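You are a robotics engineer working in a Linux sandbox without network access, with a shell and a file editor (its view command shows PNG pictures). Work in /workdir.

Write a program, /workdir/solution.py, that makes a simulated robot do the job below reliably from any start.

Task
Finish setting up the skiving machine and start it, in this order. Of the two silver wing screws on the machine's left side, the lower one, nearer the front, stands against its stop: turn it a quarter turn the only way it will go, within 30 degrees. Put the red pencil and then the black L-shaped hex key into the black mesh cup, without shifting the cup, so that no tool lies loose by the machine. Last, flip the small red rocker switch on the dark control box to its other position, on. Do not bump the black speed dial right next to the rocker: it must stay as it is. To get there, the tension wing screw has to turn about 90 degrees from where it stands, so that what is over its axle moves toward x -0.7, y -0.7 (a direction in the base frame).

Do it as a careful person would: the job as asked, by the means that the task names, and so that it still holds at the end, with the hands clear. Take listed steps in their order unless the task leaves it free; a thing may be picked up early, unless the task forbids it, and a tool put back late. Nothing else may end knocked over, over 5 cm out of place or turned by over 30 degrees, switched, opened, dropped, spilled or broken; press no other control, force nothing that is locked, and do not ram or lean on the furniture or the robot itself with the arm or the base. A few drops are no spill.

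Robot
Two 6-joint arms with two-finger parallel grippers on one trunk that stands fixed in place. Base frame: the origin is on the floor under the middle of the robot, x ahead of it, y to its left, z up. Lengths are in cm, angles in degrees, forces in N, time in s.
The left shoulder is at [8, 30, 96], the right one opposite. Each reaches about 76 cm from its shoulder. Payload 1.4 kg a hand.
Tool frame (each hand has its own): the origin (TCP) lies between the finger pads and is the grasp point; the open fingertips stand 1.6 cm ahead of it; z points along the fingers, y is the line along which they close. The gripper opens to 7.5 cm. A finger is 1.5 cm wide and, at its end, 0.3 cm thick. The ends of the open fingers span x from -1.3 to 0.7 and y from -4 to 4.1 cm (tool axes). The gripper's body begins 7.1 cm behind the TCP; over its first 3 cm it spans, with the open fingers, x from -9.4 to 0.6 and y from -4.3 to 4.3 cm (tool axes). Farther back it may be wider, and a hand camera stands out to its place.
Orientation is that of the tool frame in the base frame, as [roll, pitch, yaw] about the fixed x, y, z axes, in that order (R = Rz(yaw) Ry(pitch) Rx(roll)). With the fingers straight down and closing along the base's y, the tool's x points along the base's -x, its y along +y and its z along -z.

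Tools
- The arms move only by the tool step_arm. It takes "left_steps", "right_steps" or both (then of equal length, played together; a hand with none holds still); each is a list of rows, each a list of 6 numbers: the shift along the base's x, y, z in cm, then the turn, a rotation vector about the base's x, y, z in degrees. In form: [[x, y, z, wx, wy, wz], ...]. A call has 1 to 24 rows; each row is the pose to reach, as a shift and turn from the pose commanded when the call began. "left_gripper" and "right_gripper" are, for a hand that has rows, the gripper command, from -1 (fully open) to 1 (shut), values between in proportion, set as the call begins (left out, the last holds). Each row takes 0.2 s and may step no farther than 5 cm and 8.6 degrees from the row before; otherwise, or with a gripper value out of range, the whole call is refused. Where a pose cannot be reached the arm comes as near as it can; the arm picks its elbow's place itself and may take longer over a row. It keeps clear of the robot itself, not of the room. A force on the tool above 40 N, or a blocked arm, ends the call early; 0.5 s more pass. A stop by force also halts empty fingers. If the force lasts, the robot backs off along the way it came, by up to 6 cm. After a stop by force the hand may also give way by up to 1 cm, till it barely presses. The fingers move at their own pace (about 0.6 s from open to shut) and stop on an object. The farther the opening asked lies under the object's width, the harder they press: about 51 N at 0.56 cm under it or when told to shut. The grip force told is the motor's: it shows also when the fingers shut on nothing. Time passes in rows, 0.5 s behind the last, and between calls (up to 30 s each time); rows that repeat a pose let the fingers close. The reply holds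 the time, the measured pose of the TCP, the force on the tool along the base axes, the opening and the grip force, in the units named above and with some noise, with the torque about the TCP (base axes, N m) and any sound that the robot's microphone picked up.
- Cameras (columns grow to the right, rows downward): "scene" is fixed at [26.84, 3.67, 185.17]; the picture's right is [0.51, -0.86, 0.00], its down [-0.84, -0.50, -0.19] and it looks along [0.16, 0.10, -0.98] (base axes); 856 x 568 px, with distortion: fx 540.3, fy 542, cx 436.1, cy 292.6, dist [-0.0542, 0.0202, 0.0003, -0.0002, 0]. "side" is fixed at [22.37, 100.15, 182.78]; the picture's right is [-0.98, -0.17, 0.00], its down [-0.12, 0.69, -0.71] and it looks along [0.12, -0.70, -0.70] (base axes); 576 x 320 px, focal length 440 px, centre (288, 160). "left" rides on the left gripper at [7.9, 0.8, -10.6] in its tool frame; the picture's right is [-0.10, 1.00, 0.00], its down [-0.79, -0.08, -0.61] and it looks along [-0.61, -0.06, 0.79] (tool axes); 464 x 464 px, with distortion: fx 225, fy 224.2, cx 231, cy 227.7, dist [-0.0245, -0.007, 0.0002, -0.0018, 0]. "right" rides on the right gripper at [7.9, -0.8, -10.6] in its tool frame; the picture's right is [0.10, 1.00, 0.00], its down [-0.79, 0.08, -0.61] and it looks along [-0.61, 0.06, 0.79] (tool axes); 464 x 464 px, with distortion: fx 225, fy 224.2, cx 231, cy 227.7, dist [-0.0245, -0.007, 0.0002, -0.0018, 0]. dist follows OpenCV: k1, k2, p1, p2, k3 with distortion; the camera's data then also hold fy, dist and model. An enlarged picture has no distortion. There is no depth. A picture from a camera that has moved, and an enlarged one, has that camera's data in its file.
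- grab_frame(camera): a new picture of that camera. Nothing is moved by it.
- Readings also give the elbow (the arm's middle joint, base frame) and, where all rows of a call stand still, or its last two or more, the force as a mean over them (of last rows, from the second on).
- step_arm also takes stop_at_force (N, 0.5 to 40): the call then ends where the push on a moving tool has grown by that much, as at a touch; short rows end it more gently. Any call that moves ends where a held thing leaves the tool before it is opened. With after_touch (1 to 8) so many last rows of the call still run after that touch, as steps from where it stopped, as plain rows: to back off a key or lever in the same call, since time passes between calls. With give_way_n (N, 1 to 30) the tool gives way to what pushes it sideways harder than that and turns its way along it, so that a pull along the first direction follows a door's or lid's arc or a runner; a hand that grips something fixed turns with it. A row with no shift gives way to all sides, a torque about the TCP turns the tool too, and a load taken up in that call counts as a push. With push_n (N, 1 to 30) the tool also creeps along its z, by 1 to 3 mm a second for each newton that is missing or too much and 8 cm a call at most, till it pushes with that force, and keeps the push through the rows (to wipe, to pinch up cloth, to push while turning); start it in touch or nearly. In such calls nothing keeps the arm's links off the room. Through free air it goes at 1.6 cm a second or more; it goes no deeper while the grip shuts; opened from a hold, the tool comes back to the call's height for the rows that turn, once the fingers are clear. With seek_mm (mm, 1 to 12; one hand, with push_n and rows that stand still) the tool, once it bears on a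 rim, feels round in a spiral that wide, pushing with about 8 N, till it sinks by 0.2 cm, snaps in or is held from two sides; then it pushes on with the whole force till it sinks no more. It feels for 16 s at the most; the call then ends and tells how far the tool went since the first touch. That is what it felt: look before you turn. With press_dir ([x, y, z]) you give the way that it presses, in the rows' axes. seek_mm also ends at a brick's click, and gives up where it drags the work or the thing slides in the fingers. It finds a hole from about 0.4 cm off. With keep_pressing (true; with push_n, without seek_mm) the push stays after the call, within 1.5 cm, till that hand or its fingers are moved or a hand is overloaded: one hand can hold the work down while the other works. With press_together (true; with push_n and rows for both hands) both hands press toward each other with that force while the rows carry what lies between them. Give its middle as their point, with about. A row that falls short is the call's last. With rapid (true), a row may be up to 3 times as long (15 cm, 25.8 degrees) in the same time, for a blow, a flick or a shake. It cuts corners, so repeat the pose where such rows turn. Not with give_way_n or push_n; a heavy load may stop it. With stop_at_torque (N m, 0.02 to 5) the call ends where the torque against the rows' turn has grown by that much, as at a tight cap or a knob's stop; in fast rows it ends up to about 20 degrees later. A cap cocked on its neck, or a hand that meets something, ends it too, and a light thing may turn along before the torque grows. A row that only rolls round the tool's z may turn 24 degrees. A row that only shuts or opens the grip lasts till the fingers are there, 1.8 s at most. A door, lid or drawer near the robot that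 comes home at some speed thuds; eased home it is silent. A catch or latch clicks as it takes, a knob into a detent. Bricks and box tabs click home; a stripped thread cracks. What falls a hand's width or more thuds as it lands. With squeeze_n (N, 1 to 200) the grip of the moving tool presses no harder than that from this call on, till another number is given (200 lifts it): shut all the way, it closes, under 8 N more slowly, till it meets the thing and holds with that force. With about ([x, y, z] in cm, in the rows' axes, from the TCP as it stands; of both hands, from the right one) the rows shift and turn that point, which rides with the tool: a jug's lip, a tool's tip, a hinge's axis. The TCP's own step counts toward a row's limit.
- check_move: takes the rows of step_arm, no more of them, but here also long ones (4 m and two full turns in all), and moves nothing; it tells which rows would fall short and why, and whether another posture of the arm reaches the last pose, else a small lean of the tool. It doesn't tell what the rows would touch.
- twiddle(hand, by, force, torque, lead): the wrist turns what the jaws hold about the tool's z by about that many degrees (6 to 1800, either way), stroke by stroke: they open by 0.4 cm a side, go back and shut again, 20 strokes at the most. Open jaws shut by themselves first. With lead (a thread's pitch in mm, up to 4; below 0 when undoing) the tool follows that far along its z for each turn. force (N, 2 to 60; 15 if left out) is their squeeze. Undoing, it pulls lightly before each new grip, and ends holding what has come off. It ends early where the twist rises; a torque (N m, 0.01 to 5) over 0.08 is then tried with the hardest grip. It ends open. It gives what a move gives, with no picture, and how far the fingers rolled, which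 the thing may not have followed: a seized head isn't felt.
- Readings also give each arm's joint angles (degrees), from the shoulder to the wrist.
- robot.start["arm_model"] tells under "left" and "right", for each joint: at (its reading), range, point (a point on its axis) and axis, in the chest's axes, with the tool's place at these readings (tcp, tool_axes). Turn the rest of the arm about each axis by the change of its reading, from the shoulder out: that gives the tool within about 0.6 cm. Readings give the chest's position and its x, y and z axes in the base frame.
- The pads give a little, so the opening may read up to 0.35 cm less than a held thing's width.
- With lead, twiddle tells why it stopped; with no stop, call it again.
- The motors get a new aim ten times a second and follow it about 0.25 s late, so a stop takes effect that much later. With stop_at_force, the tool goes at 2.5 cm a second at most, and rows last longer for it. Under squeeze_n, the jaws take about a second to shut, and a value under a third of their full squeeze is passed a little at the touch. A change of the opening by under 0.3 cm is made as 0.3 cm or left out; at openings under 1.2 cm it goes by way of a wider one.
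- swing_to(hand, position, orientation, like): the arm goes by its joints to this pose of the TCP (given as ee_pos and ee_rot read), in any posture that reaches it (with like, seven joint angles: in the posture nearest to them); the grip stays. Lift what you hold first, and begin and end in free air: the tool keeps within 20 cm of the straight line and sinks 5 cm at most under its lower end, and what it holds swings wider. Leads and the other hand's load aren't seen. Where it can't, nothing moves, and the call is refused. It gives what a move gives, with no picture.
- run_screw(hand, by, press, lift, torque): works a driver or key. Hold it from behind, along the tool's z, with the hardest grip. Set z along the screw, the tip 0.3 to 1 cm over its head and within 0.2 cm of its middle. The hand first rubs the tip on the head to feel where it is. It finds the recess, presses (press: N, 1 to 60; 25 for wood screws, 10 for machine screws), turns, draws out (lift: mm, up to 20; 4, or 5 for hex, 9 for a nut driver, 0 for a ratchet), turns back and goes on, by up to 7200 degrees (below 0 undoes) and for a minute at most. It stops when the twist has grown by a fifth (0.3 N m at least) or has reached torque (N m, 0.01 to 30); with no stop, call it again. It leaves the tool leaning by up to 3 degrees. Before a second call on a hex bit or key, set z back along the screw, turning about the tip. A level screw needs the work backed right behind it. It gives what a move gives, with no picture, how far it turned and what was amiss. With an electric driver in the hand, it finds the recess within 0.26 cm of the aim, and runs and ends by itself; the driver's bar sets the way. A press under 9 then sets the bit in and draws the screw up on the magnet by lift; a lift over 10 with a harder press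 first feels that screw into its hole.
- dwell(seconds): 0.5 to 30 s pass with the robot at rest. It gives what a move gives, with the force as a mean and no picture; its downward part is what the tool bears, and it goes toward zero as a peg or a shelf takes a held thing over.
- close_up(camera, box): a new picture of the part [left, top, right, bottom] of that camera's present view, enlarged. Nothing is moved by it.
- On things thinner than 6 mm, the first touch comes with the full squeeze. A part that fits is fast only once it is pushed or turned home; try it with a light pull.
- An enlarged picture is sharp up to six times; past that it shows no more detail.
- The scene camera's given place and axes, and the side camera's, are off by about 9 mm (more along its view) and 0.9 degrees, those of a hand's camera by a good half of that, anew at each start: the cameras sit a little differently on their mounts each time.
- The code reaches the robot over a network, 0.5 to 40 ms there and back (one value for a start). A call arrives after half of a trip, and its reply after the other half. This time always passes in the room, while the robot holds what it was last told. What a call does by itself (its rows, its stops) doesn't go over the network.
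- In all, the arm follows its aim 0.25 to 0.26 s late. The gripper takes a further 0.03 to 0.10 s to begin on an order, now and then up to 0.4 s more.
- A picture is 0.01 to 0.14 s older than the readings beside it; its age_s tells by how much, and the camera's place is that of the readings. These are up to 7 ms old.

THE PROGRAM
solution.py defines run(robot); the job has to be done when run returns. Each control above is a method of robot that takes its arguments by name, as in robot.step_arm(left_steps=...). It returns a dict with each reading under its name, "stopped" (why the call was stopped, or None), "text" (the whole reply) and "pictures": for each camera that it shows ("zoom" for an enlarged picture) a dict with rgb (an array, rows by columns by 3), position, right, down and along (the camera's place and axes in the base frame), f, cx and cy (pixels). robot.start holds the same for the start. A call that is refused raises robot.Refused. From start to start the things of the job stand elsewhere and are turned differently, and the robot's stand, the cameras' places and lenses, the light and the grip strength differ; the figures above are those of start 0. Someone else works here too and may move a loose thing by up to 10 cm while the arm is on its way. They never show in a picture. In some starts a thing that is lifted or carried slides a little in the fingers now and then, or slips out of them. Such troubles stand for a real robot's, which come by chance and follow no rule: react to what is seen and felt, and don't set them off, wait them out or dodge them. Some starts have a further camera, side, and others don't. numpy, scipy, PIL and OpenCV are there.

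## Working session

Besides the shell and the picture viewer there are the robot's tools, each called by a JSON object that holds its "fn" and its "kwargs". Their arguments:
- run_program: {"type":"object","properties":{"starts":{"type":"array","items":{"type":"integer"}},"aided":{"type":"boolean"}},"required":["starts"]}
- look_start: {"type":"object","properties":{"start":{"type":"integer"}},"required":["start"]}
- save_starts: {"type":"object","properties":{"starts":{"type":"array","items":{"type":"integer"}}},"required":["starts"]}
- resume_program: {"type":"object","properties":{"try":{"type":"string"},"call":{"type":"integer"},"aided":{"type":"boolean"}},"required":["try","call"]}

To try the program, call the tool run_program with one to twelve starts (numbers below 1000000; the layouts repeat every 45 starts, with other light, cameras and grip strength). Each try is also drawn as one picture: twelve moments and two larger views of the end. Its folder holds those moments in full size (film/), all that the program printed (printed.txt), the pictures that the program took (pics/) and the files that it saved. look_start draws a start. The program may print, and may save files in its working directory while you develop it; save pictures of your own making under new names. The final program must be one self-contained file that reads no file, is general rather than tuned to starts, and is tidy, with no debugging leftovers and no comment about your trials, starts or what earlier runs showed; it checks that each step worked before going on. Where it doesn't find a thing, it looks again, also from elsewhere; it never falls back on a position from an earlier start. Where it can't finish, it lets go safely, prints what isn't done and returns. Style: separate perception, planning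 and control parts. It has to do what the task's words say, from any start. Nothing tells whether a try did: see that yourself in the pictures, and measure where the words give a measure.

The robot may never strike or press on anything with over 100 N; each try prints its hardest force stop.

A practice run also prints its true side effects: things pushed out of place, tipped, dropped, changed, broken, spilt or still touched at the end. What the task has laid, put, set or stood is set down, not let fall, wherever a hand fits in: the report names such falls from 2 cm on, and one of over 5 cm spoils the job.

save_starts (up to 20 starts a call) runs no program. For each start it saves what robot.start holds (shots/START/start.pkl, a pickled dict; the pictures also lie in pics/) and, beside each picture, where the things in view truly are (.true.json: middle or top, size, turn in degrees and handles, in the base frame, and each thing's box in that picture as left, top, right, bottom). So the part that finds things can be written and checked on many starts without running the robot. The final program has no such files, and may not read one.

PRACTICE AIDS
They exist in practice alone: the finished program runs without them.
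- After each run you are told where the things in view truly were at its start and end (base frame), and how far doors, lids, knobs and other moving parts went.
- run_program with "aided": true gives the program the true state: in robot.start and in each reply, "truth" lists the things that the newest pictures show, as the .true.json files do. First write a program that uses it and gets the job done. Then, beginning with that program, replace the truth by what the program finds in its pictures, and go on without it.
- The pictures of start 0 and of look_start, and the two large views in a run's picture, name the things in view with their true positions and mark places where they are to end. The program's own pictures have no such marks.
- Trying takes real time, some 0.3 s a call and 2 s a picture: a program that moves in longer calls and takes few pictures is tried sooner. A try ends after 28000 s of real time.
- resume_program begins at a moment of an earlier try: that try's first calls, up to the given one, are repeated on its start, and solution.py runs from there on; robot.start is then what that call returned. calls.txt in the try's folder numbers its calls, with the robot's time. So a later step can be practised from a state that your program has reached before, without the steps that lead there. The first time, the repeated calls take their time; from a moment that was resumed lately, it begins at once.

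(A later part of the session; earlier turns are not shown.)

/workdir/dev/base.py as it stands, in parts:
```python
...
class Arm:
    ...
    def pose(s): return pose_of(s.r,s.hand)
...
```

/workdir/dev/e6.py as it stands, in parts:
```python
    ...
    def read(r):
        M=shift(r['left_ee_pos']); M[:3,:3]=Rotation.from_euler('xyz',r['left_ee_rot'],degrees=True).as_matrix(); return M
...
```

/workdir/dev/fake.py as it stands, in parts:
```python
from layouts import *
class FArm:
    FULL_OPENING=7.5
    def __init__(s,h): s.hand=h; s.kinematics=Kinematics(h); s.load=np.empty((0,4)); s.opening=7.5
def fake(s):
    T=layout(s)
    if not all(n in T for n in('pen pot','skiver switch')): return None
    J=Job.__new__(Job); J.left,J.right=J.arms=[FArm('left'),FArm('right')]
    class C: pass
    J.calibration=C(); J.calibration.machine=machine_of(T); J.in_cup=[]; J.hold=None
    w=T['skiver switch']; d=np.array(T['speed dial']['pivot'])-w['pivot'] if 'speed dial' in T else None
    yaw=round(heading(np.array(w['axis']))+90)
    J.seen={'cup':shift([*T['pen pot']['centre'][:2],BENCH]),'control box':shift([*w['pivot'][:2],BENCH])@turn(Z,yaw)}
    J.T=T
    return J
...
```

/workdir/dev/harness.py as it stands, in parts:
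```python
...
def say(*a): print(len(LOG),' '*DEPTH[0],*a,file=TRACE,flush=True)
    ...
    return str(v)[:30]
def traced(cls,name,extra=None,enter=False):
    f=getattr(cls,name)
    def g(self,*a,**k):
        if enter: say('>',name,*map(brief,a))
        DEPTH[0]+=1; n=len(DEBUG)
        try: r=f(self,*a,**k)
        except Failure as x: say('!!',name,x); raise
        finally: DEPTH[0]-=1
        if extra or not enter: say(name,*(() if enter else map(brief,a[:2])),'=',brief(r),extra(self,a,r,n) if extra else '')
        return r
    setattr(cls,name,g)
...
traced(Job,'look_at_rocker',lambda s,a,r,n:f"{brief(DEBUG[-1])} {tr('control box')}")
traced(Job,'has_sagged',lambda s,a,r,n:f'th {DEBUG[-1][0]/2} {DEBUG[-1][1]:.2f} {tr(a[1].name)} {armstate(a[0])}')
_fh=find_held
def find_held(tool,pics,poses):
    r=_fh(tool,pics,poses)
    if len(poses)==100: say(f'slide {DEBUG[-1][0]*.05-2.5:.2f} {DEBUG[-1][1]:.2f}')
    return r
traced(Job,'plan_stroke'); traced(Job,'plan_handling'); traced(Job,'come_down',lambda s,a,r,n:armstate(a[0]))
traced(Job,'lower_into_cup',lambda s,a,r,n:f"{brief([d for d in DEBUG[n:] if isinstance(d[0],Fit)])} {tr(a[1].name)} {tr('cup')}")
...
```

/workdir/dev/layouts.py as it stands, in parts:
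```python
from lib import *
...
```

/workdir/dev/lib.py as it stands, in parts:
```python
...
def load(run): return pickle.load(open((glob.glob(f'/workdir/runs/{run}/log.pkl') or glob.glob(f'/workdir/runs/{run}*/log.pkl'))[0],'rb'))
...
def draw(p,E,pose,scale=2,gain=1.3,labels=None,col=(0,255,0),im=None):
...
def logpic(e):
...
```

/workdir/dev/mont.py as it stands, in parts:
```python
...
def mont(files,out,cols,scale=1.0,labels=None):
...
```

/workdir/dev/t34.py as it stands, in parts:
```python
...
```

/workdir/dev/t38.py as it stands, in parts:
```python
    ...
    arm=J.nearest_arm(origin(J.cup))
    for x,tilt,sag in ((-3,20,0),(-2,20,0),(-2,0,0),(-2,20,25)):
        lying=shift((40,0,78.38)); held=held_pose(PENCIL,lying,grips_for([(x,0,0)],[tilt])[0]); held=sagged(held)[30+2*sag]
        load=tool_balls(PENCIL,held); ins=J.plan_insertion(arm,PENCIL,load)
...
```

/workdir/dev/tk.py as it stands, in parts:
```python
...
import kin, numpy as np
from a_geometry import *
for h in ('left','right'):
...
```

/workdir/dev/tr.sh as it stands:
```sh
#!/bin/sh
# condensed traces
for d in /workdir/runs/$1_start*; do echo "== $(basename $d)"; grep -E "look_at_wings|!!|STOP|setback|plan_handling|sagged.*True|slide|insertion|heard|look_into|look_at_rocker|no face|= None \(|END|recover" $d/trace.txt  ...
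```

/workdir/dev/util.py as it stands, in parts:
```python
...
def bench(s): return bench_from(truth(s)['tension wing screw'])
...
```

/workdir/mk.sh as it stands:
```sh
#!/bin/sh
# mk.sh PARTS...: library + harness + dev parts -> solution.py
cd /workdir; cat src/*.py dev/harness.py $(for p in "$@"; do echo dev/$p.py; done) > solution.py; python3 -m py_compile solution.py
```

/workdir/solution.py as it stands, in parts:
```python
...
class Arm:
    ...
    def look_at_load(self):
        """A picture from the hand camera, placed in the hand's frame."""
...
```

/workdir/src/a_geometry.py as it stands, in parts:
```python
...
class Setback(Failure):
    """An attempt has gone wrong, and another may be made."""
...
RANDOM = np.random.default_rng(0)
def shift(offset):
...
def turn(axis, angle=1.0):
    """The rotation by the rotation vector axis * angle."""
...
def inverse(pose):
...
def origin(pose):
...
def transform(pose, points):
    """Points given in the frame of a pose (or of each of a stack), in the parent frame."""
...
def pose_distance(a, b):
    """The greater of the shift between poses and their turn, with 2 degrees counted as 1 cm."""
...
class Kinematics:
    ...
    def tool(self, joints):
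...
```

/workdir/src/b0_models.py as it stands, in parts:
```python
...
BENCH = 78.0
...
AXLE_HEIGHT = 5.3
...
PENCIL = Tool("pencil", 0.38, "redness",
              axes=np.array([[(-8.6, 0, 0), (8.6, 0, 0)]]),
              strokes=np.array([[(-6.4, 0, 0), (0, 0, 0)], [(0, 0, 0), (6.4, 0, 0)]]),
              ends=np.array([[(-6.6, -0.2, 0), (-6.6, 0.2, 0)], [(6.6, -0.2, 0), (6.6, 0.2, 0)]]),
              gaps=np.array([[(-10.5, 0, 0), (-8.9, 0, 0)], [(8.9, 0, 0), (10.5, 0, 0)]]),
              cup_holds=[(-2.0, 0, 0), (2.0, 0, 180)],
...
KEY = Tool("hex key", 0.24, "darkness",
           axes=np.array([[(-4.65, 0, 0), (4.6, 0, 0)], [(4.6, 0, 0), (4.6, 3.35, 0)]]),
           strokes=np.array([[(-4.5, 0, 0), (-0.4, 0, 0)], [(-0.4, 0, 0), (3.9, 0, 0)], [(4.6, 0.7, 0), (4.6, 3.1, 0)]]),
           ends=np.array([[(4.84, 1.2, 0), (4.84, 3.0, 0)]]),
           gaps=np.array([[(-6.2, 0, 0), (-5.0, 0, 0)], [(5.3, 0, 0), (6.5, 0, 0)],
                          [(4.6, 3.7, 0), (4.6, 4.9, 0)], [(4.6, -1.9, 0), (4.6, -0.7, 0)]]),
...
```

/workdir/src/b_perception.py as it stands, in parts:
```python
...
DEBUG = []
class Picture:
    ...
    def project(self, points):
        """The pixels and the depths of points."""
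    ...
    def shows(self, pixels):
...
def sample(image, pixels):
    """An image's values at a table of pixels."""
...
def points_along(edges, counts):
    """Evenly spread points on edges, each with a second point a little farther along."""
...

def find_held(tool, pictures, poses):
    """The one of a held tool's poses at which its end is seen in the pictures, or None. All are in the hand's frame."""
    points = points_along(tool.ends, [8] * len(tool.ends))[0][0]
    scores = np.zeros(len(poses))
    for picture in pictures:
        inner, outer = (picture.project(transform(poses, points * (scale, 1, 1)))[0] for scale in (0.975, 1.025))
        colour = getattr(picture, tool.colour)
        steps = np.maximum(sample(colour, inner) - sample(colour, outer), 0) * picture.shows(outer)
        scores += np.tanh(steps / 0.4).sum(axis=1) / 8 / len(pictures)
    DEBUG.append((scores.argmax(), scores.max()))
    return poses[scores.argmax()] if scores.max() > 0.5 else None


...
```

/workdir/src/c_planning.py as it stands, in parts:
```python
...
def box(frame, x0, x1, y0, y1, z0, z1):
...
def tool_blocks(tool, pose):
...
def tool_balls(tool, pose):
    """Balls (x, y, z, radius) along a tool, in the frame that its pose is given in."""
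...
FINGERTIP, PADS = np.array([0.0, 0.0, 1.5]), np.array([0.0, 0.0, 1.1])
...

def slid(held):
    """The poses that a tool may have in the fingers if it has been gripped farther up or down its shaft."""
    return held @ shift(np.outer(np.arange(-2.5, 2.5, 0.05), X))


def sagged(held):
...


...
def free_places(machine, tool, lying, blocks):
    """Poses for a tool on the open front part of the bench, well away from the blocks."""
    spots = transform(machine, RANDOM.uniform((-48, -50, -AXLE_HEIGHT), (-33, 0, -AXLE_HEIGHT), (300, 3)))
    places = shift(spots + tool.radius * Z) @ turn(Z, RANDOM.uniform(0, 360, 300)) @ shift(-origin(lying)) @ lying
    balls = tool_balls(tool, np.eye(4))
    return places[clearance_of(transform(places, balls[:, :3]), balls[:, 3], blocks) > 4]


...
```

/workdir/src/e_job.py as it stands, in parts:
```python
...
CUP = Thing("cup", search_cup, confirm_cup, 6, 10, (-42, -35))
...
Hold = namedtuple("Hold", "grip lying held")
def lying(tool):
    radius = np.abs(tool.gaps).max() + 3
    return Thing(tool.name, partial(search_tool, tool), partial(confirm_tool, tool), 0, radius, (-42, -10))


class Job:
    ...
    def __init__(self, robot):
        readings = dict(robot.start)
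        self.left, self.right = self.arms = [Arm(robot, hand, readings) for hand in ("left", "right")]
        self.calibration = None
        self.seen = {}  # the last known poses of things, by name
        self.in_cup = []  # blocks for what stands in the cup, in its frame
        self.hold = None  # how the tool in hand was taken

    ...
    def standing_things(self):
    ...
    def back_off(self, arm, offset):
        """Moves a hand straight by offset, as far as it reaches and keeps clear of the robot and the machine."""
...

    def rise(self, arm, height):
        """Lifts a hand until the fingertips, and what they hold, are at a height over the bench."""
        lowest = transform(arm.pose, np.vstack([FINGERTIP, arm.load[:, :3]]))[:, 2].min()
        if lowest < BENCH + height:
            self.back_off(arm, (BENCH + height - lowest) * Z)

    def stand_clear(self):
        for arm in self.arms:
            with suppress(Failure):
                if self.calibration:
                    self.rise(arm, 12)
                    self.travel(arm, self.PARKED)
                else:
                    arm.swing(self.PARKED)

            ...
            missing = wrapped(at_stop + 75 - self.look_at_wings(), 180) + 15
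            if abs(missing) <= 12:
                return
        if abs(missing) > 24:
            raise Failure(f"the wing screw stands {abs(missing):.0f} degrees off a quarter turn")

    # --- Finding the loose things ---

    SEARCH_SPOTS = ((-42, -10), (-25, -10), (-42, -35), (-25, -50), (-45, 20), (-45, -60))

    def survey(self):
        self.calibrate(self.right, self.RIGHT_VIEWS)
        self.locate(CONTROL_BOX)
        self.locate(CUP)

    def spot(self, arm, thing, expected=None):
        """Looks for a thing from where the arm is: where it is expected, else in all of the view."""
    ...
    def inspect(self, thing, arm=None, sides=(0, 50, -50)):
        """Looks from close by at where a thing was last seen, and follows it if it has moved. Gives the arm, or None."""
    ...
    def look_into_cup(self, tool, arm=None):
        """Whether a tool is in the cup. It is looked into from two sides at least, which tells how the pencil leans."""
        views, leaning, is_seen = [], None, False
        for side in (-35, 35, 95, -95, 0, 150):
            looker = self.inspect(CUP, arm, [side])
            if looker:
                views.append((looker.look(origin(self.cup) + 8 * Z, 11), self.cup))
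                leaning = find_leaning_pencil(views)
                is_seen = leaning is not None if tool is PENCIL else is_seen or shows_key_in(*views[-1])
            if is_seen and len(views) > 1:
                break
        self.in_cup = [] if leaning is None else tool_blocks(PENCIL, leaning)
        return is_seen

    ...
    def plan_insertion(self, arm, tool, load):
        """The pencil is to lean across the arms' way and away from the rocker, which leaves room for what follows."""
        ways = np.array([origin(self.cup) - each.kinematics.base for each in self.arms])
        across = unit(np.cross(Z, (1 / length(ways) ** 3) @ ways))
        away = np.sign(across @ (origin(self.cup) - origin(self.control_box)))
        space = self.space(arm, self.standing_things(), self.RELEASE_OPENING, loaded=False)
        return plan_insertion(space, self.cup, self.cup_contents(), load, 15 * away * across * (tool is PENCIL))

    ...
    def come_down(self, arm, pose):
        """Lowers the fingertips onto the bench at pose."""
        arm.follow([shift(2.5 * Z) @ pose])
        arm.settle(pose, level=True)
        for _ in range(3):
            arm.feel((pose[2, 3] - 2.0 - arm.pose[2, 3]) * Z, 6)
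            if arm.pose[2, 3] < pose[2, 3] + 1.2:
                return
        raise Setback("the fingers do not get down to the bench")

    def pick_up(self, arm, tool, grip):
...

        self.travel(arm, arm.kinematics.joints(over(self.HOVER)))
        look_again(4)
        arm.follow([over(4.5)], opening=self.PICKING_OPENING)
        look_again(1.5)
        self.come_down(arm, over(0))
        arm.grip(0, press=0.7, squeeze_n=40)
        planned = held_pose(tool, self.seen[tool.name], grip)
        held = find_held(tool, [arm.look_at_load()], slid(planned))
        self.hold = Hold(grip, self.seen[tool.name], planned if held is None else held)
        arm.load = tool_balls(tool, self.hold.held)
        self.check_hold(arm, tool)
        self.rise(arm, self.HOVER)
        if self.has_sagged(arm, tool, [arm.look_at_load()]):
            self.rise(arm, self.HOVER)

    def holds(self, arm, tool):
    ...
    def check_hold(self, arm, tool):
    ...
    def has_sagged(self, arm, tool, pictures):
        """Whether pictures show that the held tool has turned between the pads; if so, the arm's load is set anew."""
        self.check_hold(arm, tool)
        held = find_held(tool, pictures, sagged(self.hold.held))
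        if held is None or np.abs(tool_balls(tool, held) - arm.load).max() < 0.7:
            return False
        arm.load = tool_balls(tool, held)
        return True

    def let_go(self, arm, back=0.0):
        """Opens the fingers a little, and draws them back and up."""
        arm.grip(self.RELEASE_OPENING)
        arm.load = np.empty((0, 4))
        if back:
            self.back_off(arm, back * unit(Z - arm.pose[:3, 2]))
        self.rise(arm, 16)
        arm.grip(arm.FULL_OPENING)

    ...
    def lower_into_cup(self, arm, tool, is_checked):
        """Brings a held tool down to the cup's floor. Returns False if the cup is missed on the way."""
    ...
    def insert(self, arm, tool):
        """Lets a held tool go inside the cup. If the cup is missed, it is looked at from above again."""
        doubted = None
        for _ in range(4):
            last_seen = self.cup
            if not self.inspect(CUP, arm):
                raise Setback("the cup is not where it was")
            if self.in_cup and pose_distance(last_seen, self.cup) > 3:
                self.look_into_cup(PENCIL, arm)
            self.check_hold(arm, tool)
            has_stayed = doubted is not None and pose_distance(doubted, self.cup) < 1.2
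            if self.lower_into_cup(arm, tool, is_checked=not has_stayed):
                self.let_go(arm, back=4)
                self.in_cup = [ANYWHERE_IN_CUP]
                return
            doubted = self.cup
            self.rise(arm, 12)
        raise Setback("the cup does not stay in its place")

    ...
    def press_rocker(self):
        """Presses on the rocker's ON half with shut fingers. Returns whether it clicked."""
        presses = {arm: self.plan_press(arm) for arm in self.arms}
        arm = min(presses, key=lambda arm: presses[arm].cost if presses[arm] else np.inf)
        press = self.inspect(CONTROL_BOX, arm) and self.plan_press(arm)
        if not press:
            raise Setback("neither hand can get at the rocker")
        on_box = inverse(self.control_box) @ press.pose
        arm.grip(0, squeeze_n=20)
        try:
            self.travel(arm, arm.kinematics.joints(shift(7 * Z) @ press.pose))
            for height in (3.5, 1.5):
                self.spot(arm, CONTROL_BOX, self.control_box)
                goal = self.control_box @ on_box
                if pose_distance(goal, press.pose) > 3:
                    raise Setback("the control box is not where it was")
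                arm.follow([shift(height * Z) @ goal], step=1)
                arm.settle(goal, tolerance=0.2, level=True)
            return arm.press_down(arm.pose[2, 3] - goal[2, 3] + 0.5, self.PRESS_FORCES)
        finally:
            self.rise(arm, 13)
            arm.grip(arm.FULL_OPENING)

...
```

```bash
cd /workdir && cat > dev/t42.py <<'EOF'
from lib import *
import os
TH=np.arange(-15,55,.5)
def sag(h): return shift(PADS)@turn(Y,-TH)@shift(-PADS)@h
def scores(tool,p,poses):
    points = points_along(tool.ends, [8] * len(tool.ends))[0][0]
    inner, outer = (p.project(transform(poses, points * (scale, 1, 1)))[0] for scale in (0.975, 1.025))
    c=getattr(p,tool.colour)
    return np.tanh(np.maximum(sample(c,inner)-sample(c,outer),0)*p.shows(outer)/.4).sum(1)/8
if __name__=='__main__':
  ims=[];tags=[]
  for run in sorted(glob.glob(f'/workdir/runs/{sys.argv[1]}*')):
    L=load(os.path.basename(run))
    for i,e in enumerate(L):
        if 'look_at_load' in e['stack'] and e['hold'] and 'hex key' in e['seen'] and tuple(e['hold'][0][:3]) in KEY.cup_holds:
            p=logpic(e); p.pose=inverse(e['tool'])@p.pose; sc=scores(KEY,p,sag(e['hold'][2]))
            pk=[k for k in range(1,len(TH)-1) if sc[k]>.4 and sc[k]==sc[max(k-8,0):k+9].max()]
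            print(os.path.basename(run),i,e['stack'][-4],' '.join(f'{TH[k]:.0f}({sc[k]:.2f})' for k in pk))
            if run.endswith('7') and len(ims)<8: ims.append(draw(p,KEY.ends,e['hold'][2],scale=2)[:460,230:690]); tags.append(str(i))
  mont(ims,'/workdir/v/a.png',4,.8,tags)
EOF
python3 dev/t42.py 029
```

```text
029_start1 318 pick_up -0(0.95)
029_start1 327 come_over_cup -0(1.00) 53(0.58)
029_start1 329 come_over_cup -0(1.00)
029_start1 331 come_over_cup -0(1.00) 6(0.58)
029_start4 261 pick_up 32(0.80)
029_start4 282 pick_up 0(0.95)
029_start4 289 come_over_cup 0(1.00) 32(0.48)
029_start4 291 come_over_cup 0(1.00) 12(0.77) 39(0.45)
029_start4 293 come_over_cup 0(1.00) 18(0.74) 44(0.42)
029_start7 313 pick_up -0(0.96)
029_start7 320 come_over_cup -4(1.00) 19(0.55) 24(0.57) 45(0.75)
029_start7 322 come_over_cup -4(1.00) 20(0.55) 26(0.52) 46(0.66)
029_start7 324 come_over_cup -4(1.00) 26(0.60) 30(0.56) 51(0.66)
029_start7 326 come_over_cup -5(1.00) 14(0.86)
029_start7 328 come_over_cup -5(1.00) 24(0.90)
029_start7 330 come_over_cup -5(0.92) 37(0.92)
029_start7 344 come_over_cup -6(1.00) 21(0.58)
029_start7 346 come_over_cup -6(0.99) 32(0.63)
029_start7 348 come_over_cup -6(0.98) 6(0.51) 42(0.71)
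029_start7 360 come_over_cup -6(0.98) 28(0.75)
029_start7 362 come_over_cup -6(0.99) 2(0.61) 37(0.79)
029_start7 364 come_over_cup -8(0.91) 12(0.59) 47(0.83)
029_start7 390 come_over_cup -8(1.00) 33(0.59)
029_start7 392 come_over_cup -7(1.00) 4(0.82) 38(0.61)
029_start7 394 come_over_cup -7(1.00) 17(0.89) 44(0.56)
029_start9 251 pick_up 0(0.94)
029_start9 258 come_over_cup 0(0.99)
029_start9 260 come_over_cup 0(1.00)
029_start9 262 come_over_cup 0(1.00)
```

View /workdir/v/a.png

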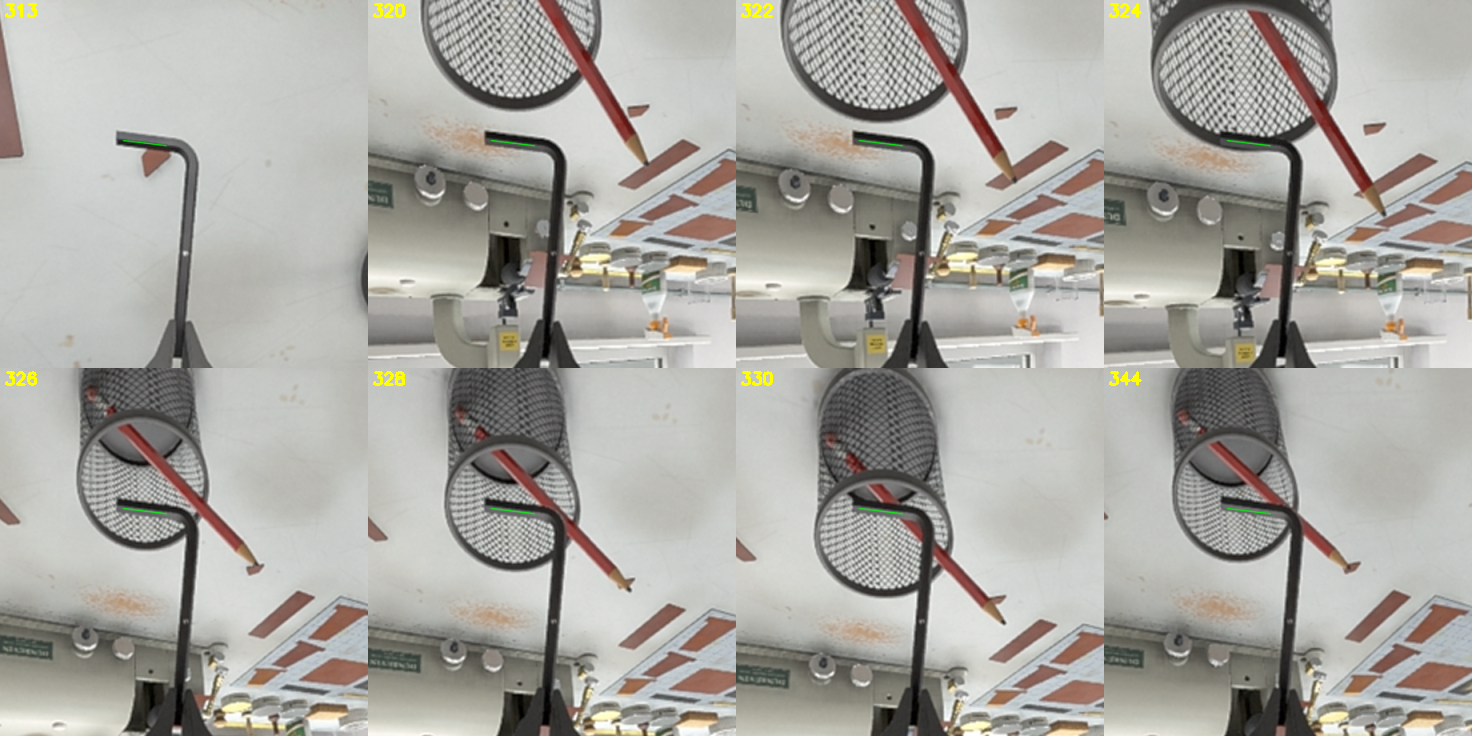

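```bash
cd /workdir && python3 dev/t34.py 029_start1 3 1 234 235 251 252 268 269; dev/tr.sh 029 170 | sed -n '/start4/,/start7/p;/start9/,$p'
```

```text
234 ['spot', 'look'] [('pen pot', [32.2, -26.2, 82.9], -163.0), ('pencil', [31.8, -24.5, 85.6], 125.0), ('hex key', [20.3, 0.9, 78.2], -101.0)]
235 ['spot', 'look'] [('pen pot', [32.2, -26.2, 82.9], -163.0), ('pencil', [31.8, -24.5, 85.6], 125.0), ('hex key', [20.3, 0.9, 78.2], -101.0)]
251 ['spot', 'look'] [('pen pot', [32.2, -26.2, 82.9], -163.0), ('pencil', [31.8, -24.5, 85.6], 125.0), ('hex key', [20.3, 0.9, 78.2], -101.0)]
252 ['spot', 'look'] [('pen pot', [32.2, -26.2, 82.9], -163.0), ('pencil', [31.8, -24.5, 85.6], 125.0), ('hex key', [20.3, 0.9, 78.2], -101.0)]
268 ['spot', 'look'] [('pen pot', [32.2, -26.2, 82.9], -163.0), ('pencil', [31.8, -24.5, 85.6], 125.0), ('hex key', [20.3, 0.9, 78.2], -101.0)]
269 ['spot', 'look'] [('pen pot', [32.2, -26.2, 82.9], -163.0), ('pencil', [31.8, -24.5, 85.6], 125.0), ('hex key', [20.3, 0.9, 78.2], -101.0)]
== 029_start4
25  look_at_wings = 8 ((8 1.16 0.82)) T[75.9, 14.5, 83.3] -180.0
84  look_at_wings = 112 ((112 1.14 0.71)) T[75.9, 14.5, 83.3] -74.4
113  look_at_wings = 92 ((92 1.24 0.87)) T[75.9, 14.5, 83.3] -93.5
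147   plan_handling pencil () = (L [  2.   0. 180.  20.   0.   0.] None 0.08) 
156    slide -0.90 0.86
162     insertion (<[ 30.4 -10.6  91.6] 152> 11.24 0.01) dip 5.0 gap 0.6
188   look_into_cup pencil = True (0.97 0.93) [-0.5  1.6  7.5] T[31.2, -10.7, 85.5] -69.0 101 [78.2, 92.8] T[32.0, -12.1, 82.9] -1.0 0 
198   plan_handling hex key () = (R [  0.   0. 180.   0.  14.   0.] <[31.   6.1 78.7] 126> 4.69) 
208    slide -2.50 0.00
227   plan_handling hex key () = (R [-3.5  0.   0.  30.  14.   0. ] None 2.75) 
234    spot R hex key = None (0.49 0.74 0.61) T[33.0, -1.2, 78.2] 127.0 0 [78.0, 78.5]
234    !! pick_up the hex key is not where it was
234   setback the hex key is not where it was
234   > recover R hex key
251   plan_handling hex key ((R [-3.5  0.   0.  30.  14.   0. ])) = (R [-3.5  0.   0.  30.  14.   0. ] None 2.65) 
260    slide -0.20 0.95
261    STOP stopped in row 8 (right hand): the held thing left the tool; the commanded pose is now the measured one <[36.4 -4.4 86.2] 139> aim-[0. 0. 0.] w0.0 F[0.2 0.9 0
262     !! has_sagged the hex key is not between the fingers
262    !! pick_up the hex key is not between the fingers
262   setback the hex key is not between the fingers
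262   > recover R hex key
273   plan_handling hex key ((R [-3.5  0.   0.  30.  14.   0. ]) (R [-3.5  0.   0.  30.  14.   0. ])) = (R [-3.5  0.   0.  30.   0.   0. ] None 4.11) 
281    slide -0.30 0.96
287     insertion (<[ 28.4 -13.3  90.1] -177> 10.08 2.62) dip 30.0 gap 1.7
312   look_into_cup hex key = True (0.96 0.86 0.95) [1.2 1.6 7.6] T[33.1, -10.5, 85.6] -90.0 112 [78.2, 93.1] T[32.0, -12.0, 82.9] -2.0 0 
325   heard: click
333  look_at_rocker = 9 (0.12 17.65) T[53.2, -32.3, 83.1] -9.0
336  END cpu 73 t 640.2
== 029_start7
== 029_start9
25  look_at_wings = 8 ((8 1.04 0.64)) T[75.9, 14.5, 83.3] -180.0
89  look_at_wings = 110 ((110 1.13 0.70)) T[75.9, 14.5, 83.3] -75.3
123   plan_handling pencil () = (R [  2.   0. 180.  20.   0.   0.] None 0.01) 
131     !! come_down the fingers do not get down to the bench
131    !! pick_up the fingers do not get down to the bench
131   setback the fingers do not get down to the bench
131   > recover R pencil
143   plan_handling pencil ((R [  2.   0. 180.  20.   0.   0.])) = (R [  2.   0. 180.  20.   0.   0.] None 0.00) 
147    !! pick_up the pencil is not where it was
147   setback the pencil is not where it was
147   > recover R pencil
158   plan_handling pencil ((R [  2.   0. 180.  20.   0.   0.]) (R [  2.   0. 180.  20.   0.   0.])) = (L [  2.   0. 180.  10.   0.   0.] None 0.23) 
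168    slide 0.45 0.96
174     insertion (<[ 34.2 -27.1  91.2] -146> 10.72 0.29) dip 9.0 gap 1.1
200   look_into_cup pencil = True (0.70 0.77) [-1.4  1.   7.5] T[32.7, -27.1, 85.6] 142.0 123 [78.3, 92.9] T[34.2, -27.9, 82.9] -61.0 0 
212   plan_handling hex key () = (L [  4.6   2.4 -90.  -10.    0.    0. ] <[30.8 -1.  78.7] 137> 4.56) 
222    slide 2.15 0.02
240   plan_handling hex key () = (R [-3.5  0.   0.  30.   0.   0. ] None 2.02) 
250    slide 0.05 0.93
256     insertion (<[ 34.9 -27.4  89.6] -145> 10.89 1.80) dip 29.0 gap 0.9
284   look_into_cup hex key = True (0.82 0.52 0.77 0.73 0.84 0.84) [-1.9  0.1  7.6] T[32.3, -27.9, 85.7] 153.0 124 [78.3, 93.1] T[34.2, -27.9, 82.9] -60.0 0 
293   heard: click
301  look_at_rocker = 9 (1.37 18.86) T[53.2, -32.3, 83.1] -9.0
304  END cpu 69 t 604.8
```

View /workdir/v/a.png

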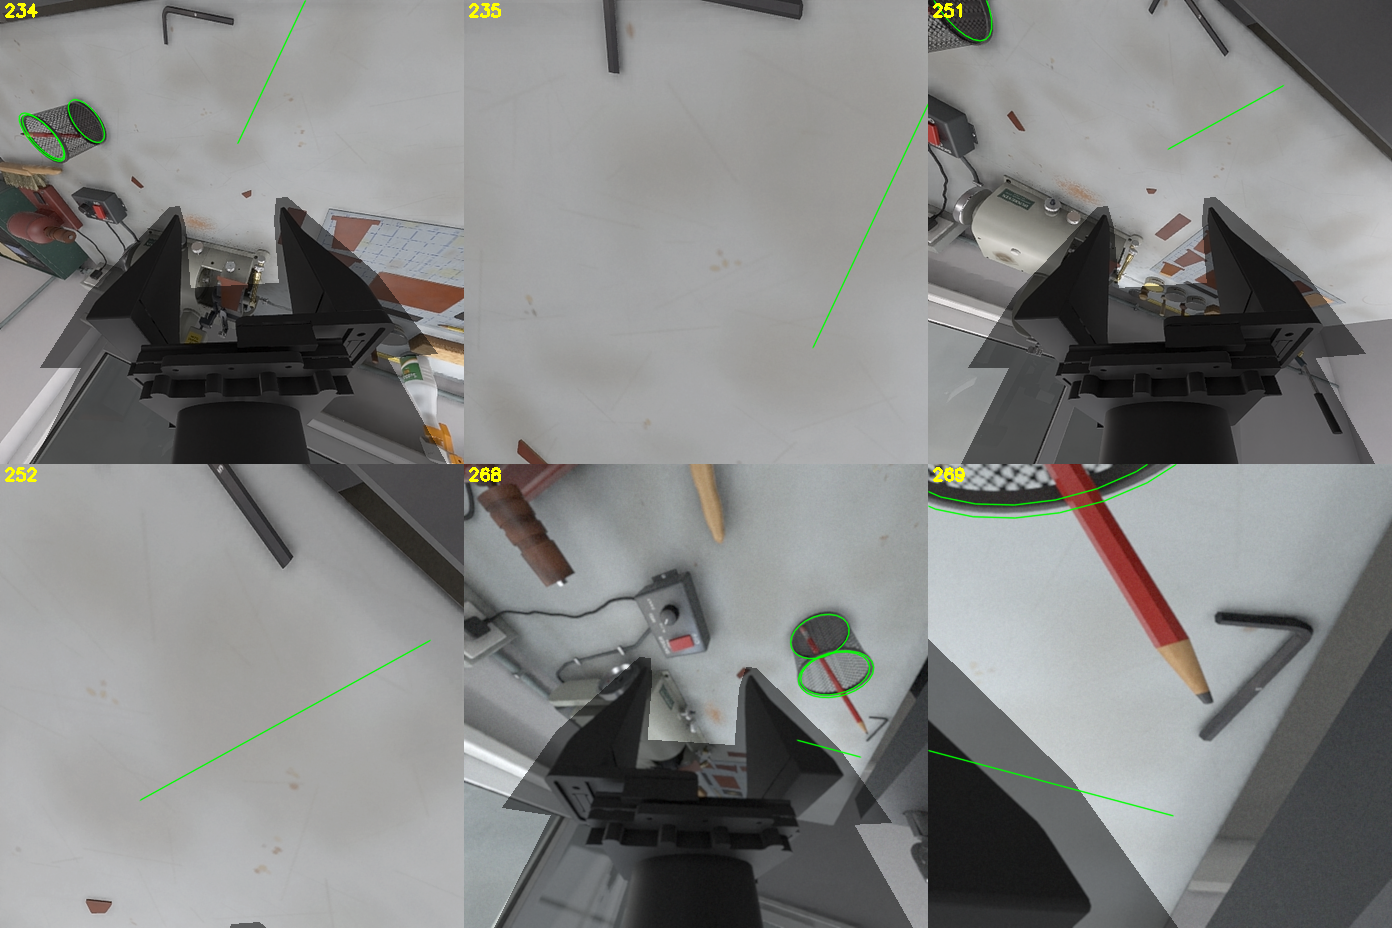

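```bash
cd /workdir && cat > dev/ed.py <<'EOF'
def sub(path,a,b,n=1):
    path={'A':'a_geometry','M':'b0_models','P':'b_perception','C':'c_planning','D':'d_control','J':'e_job'}.get(path,path)
    path=path if '/' in path else f'/workdir/src/{path}.py'
    s=open(path).read(); assert s.count(a)==n,(path,a,s.count(a)); open(path,'w').write(s.replace(a,b))
EOF
python3 - <<'EOF'
import sys; sys.path.insert(0,'dev')
from ed import sub
sub('P','''def find_held(tool, pictures, poses):
    """The one of a held tool's poses at which its end is seen in the pictures, or None. All are in the hand's frame."""
    points = points_along(tool.ends, [8] * len(tool.ends))[0][0]
    scores = np.zeros(len(poses))
''','''def measure_held(tool, pictures, moved_by, amounts):
    """The amount for which moved_by puts a held tool's end where it is in the pictures, or None."""
    (points, _), _ = points_along(tool.ends, [8] * len(tool.ends))
    poses, scores = moved_by(amounts), np.zeros(len(amounts))
''')
sub('P','''    DEBUG.append((scores.argmax(), scores.max()))
    return poses[scores.argmax()] if scores.max() > 0.5 else None''','''    DEBUG.append((amounts[scores.argmax()], scores.max()))
    return amounts[scores.argmax()] if scores.max() > 0.68 else None''')
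sub('C','''def slid(held):
    """The poses that a tool may have in the fingers if it has been gripped farther up or down its shaft."""
    return held @ shift(np.outer(np.arange(-2.5, 2.5, 0.05), X))


def sagged(held):
    """The poses that a tool may take as its weight turns it between the pads."""
    return shift(PADS) @ turn(Y, np.arange(0, -55, -0.5)) @ shift(-PADS) @ held
''','''def slid(held, distance):
    """A tool's pose in the hand if it has been gripped farther along its shaft."""
    return held @ shift(np.multiply.outer(distance, X))


def sagged(held, angle):
    """A tool's pose in the hand once its weight has turned it between the pads."""
    return shift(PADS) @ turn(Y, -angle) @ shift(-PADS) @ held
''')
sub('C','''    places = shift(spots + tool.radius * Z) @ turn(Z, RANDOM.uniform(0, 360, 300)) @ shift(-origin(lying)) @ lying''',
'''    spots[:, 2] = lying[2, 3]
    places = shift(spots) @ turn(Z, RANDOM.uniform(0, 360, 300)) @ shift(-origin(lying)) @ lying''')
sub('C','RANDOM.uniform((-48, -50, -AXLE_HEIGHT), (-33, 0, -AXLE_HEIGHT), (300, 3))','RANDOM.uniform((-48, -50, 0), (-33, 0, 0), (300, 3))')
sub('J','''        held = find_held(tool, [arm.look_at_load()], slid(planned))
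        self.hold = Hold(grip, self.seen[tool.name], planned if held is None else held)
''','''        slide = measure_held(tool, [arm.look_at_load()], partial(slid, planned), np.arange(-2.5, 2.5, 0.05))
        self.hold = Hold(grip, self.seen[tool.name], slid(planned, slide or 0))
''')
sub('J','''        self.rise(arm, self.HOVER)
        if self.has_sagged(arm, tool, [arm.look_at_load()]):
            self.rise(arm, self.HOVER)
''','''        self.rise(arm)
        if self.has_sagged(arm, tool, [arm.look_at_load()]):
            self.rise(arm)
''')
sub('J','''        held = find_held(tool, pictures, sagged(self.hold.held))
        if held is None or np.abs(tool_balls(tool, held) - arm.load).max() < 0.7:
            return False
        arm.load = tool_balls(tool, held)
        return True
''','''        sag = measure_held(tool, pictures, partial(sagged, self.hold.held), np.arange(-15, 55, 0.5))
        load = arm.load if sag is None else tool_balls(tool, sagged(self.hold.held, max(sag, 0)))
        if np.abs(load - arm.load).max() < 0.7:
            return False
        arm.load = load
        return True
''')
sub('J','''    def rise(self, arm, height):
        """Lifts a hand until the fingertips, and what they hold, are at a height over the bench."""
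        lowest = transform(arm.pose, np.vstack([FINGERTIP, arm.load[:, :3]]))[:, 2].min()
        if lowest < BENCH + height:
            self.back_off(arm, (BENCH + height - lowest) * Z)
''','''    def rise(self, arm, height=13):
        """Lifts a hand until it aims the fingertips, and what they hold, at a height over the bench."""
        points = transform(inverse(self.machine) @ arm.aim, np.vstack([FINGERTIP, arm.load[:, :3]]))
        missing = height - AXLE_HEIGHT - points[:, 2].min()
        if missing > 0.3:
            self.back_off(arm, missing * Z)
''')
sub('J','self.rise(arm, 12)','self.rise(arm)',3)
sub('J','self.rise(arm, 13)','self.rise(arm)')
sub('J','self.rise(arm, 16)','self.rise(arm, 17)')
sub('J','''                return
        raise Setback("the fingers do not get down to the bench")''','''                return
        if arm.pose[2, 3] > pose[2, 3] + 2.2:
            raise Setback("the fingers do not get down to the bench")''')
sub('J','''        space = self.space(arm, self.standing_things(), self.RELEASE_OPENING, loaded=False)
        return plan_insertion''','''        bench = box(self.cup, -40, 40, -40, 40, -5, 0)
        space = self.space(arm, [bench, *self.standing_things()], self.RELEASE_OPENING, loaded=False)
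        return plan_insertion''')
sub('J','''        doubted = None
        for _ in range(4):
            last_seen = self.cup
            if not self.inspect(CUP, arm):
                raise Setback("the cup is not where it was")
            if self.in_cup and pose_distance(last_seen, self.cup) > 3:
                self.look_into_cup(PENCIL, arm)
            self.check_hold(arm, tool)
            has_stayed = doubted is not None and pose_distance(doubted, self.cup) < 1.2
            if self.lower_into_cup(arm, tool, is_checked=not has_stayed):
''','''        doubted = None
        for _ in range(4):
            if not self.inspect(CUP, arm):
                raise Setback("the cup is not where it was")
            moved = np.inf if doubted is None else pose_distance(doubted, self.cup)
            if 1.2 < moved < 4:
                raise Setback(f"the {tool.name} may have pushed the cup")
            if self.in_cup and pose_distance(self.looked_into, self.cup) > 2:
                self.look_into_cup(PENCIL, arm)
            self.check_hold(arm, tool)
            if self.lower_into_cup(arm, tool, is_checked=moved > 1.2):
''')
sub('J','''        self.in_cup = [] if leaning is None else tool_blocks(PENCIL, leaning)
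''','''        self.in_cup, self.looked_into = [] if leaning is None else tool_blocks(PENCIL, leaning), self.cup
''')
sub('J','''        self.hold = None ''','''        self.looked_into = None  # where the cup stood when that was seen
        self.hold = None ''')
sub('J','0, radius, (-42, -10))','0, radius, (-50, -10))')
sub('J','SEARCH_SPOTS = ((-42, -10),','SEARCH_SPOTS = ((-50, -10),')
H='dev/harness.py'
sub(H,"th {DEBUG[-1][0]/2}","th {DEBUG[-1][0]}")
sub(H,'''_fh=find_held
def find_held(tool,pics,poses):
    r=_fh(tool,pics,poses)
    if len(poses)==100: say(f'slide {DEBUG[-1][0]*.05-2.5:.2f} {DEBUG[-1][1]:.2f}')''','''_fh=measure_held
def measure_held(tool,pics,f,a):
    r=_fh(tool,pics,f,a)
    if len(a)==100: say(f'slide {DEBUG[-1][0]:.2f} {DEBUG[-1][1]:.2f}')''')
sub(H,"traced(Job,'plan_handling');","traced(Job,'plan_handling',first=1);")
sub(H,"extra=None,enter=False):","extra=None,enter=False,first=2):")
sub(H,"a[:2])","a[:first])")
s=open('dev/t38.py').read().replace('sagged(held)[30+2*sag]','sagged(held,sag)').replace("((-3,20,0),(-2,20,0),(-2,0,0),(-2,20,25))","((-2,30,0),(-2,20,0),(-2,10,0),(-2,0,0))"); open('dev/t38.py','w').write(s)
s=open('dev/fake.py').read().replace("J.T=T","J.T=T; J.seen['cup'][2,3]+=.9"); open('dev/fake.py','w').write(s)
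EOF
python3 dev/t38.py 0 1 4 5 7 8 19 22 33 38; ./mk.sh none
```

```text
 0 [ 58. -10.] |  1.8  1.8 47.8  0.6  0.0 |  1.7  1.8 52.1  0.6  0.0 |  1.8  1.9 22.4  0.7  0.0 |  1.8  1.7 18.3  1.0  0.1
 1 [ 34. -24.] |  2.2  1.9 33.4  0.4  0.0 |  2.1  1.8 28.9  0.5  0.0 |  1.8  1.9 24.9  0.6  0.0 |  2.0  1.7 17.9  0.8  0.1
 4 [ 32. -12.] |  2.0  1.8 32.2  0.5  0.0 |  1.9  1.7 16.7  0.5  0.0 |  1.9  1.8 15.2  0.6  0.0 |  2.1  1.8 15.0  0.6  0.0
 5 [48. -0.] |  1.7  1.8 32.6  0.6  0.0 |  1.8  1.8 39.8  0.7  0.0 |  1.9  1.8 25.3  0.6  0.1 |  2.4  1.7 13.4  0.8  0.2
 7 [ 34. -10.] |  2.3  1.9 40.7  0.5  0.0 |  2.1  1.8 27.4  0.5  0.0 |  1.9  1.9 29.8  0.5  0.0 |  2.1  1.8 15.7  0.5  0.0
 8 [ 44. -36.] |  2.0  1.8 46.1  0.5  0.0 |  1.9  1.8 28.4  0.6  0.0 |  2.1  1.7 18.7  0.6  0.0 |  1.9  1.7 16.0  0.7  0.1
19 [ 31. -22.] |  1.9  1.9 29.0  0.5  0.0 |  1.8  1.8 15.5  0.5  0.0 |  1.8  1.7 20.3  0.7  0.0 |  1.7  1.8 11.4  0.8  0.1
22 [50. 26.] |  1.9  1.9 48.3  0.7  0.0 |  1.8  1.9 30.6  0.4  0.0 |  1.8  1.8 21.9  0.7  0.0 |  2.2  1.7 14.2  0.8  0.1
33 [60.  2.] |  1.7  2.0 42.9  0.6  0.0 |  1.8  1.8 62.7  0.6  0.0 |  2.0  1.8 62.0  0.6  0.0 |  1.9  1.8 33.7  0.6  0.0
38 [36. -8.] |  2.2  2.0 41.4  0.5  0.0 |  1.8  2.0 30.4  0.5  0.0 |  1.9  1.9 23.0  0.5  0.0 |  2.2  1.8 19.7  0.5  0.0
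```

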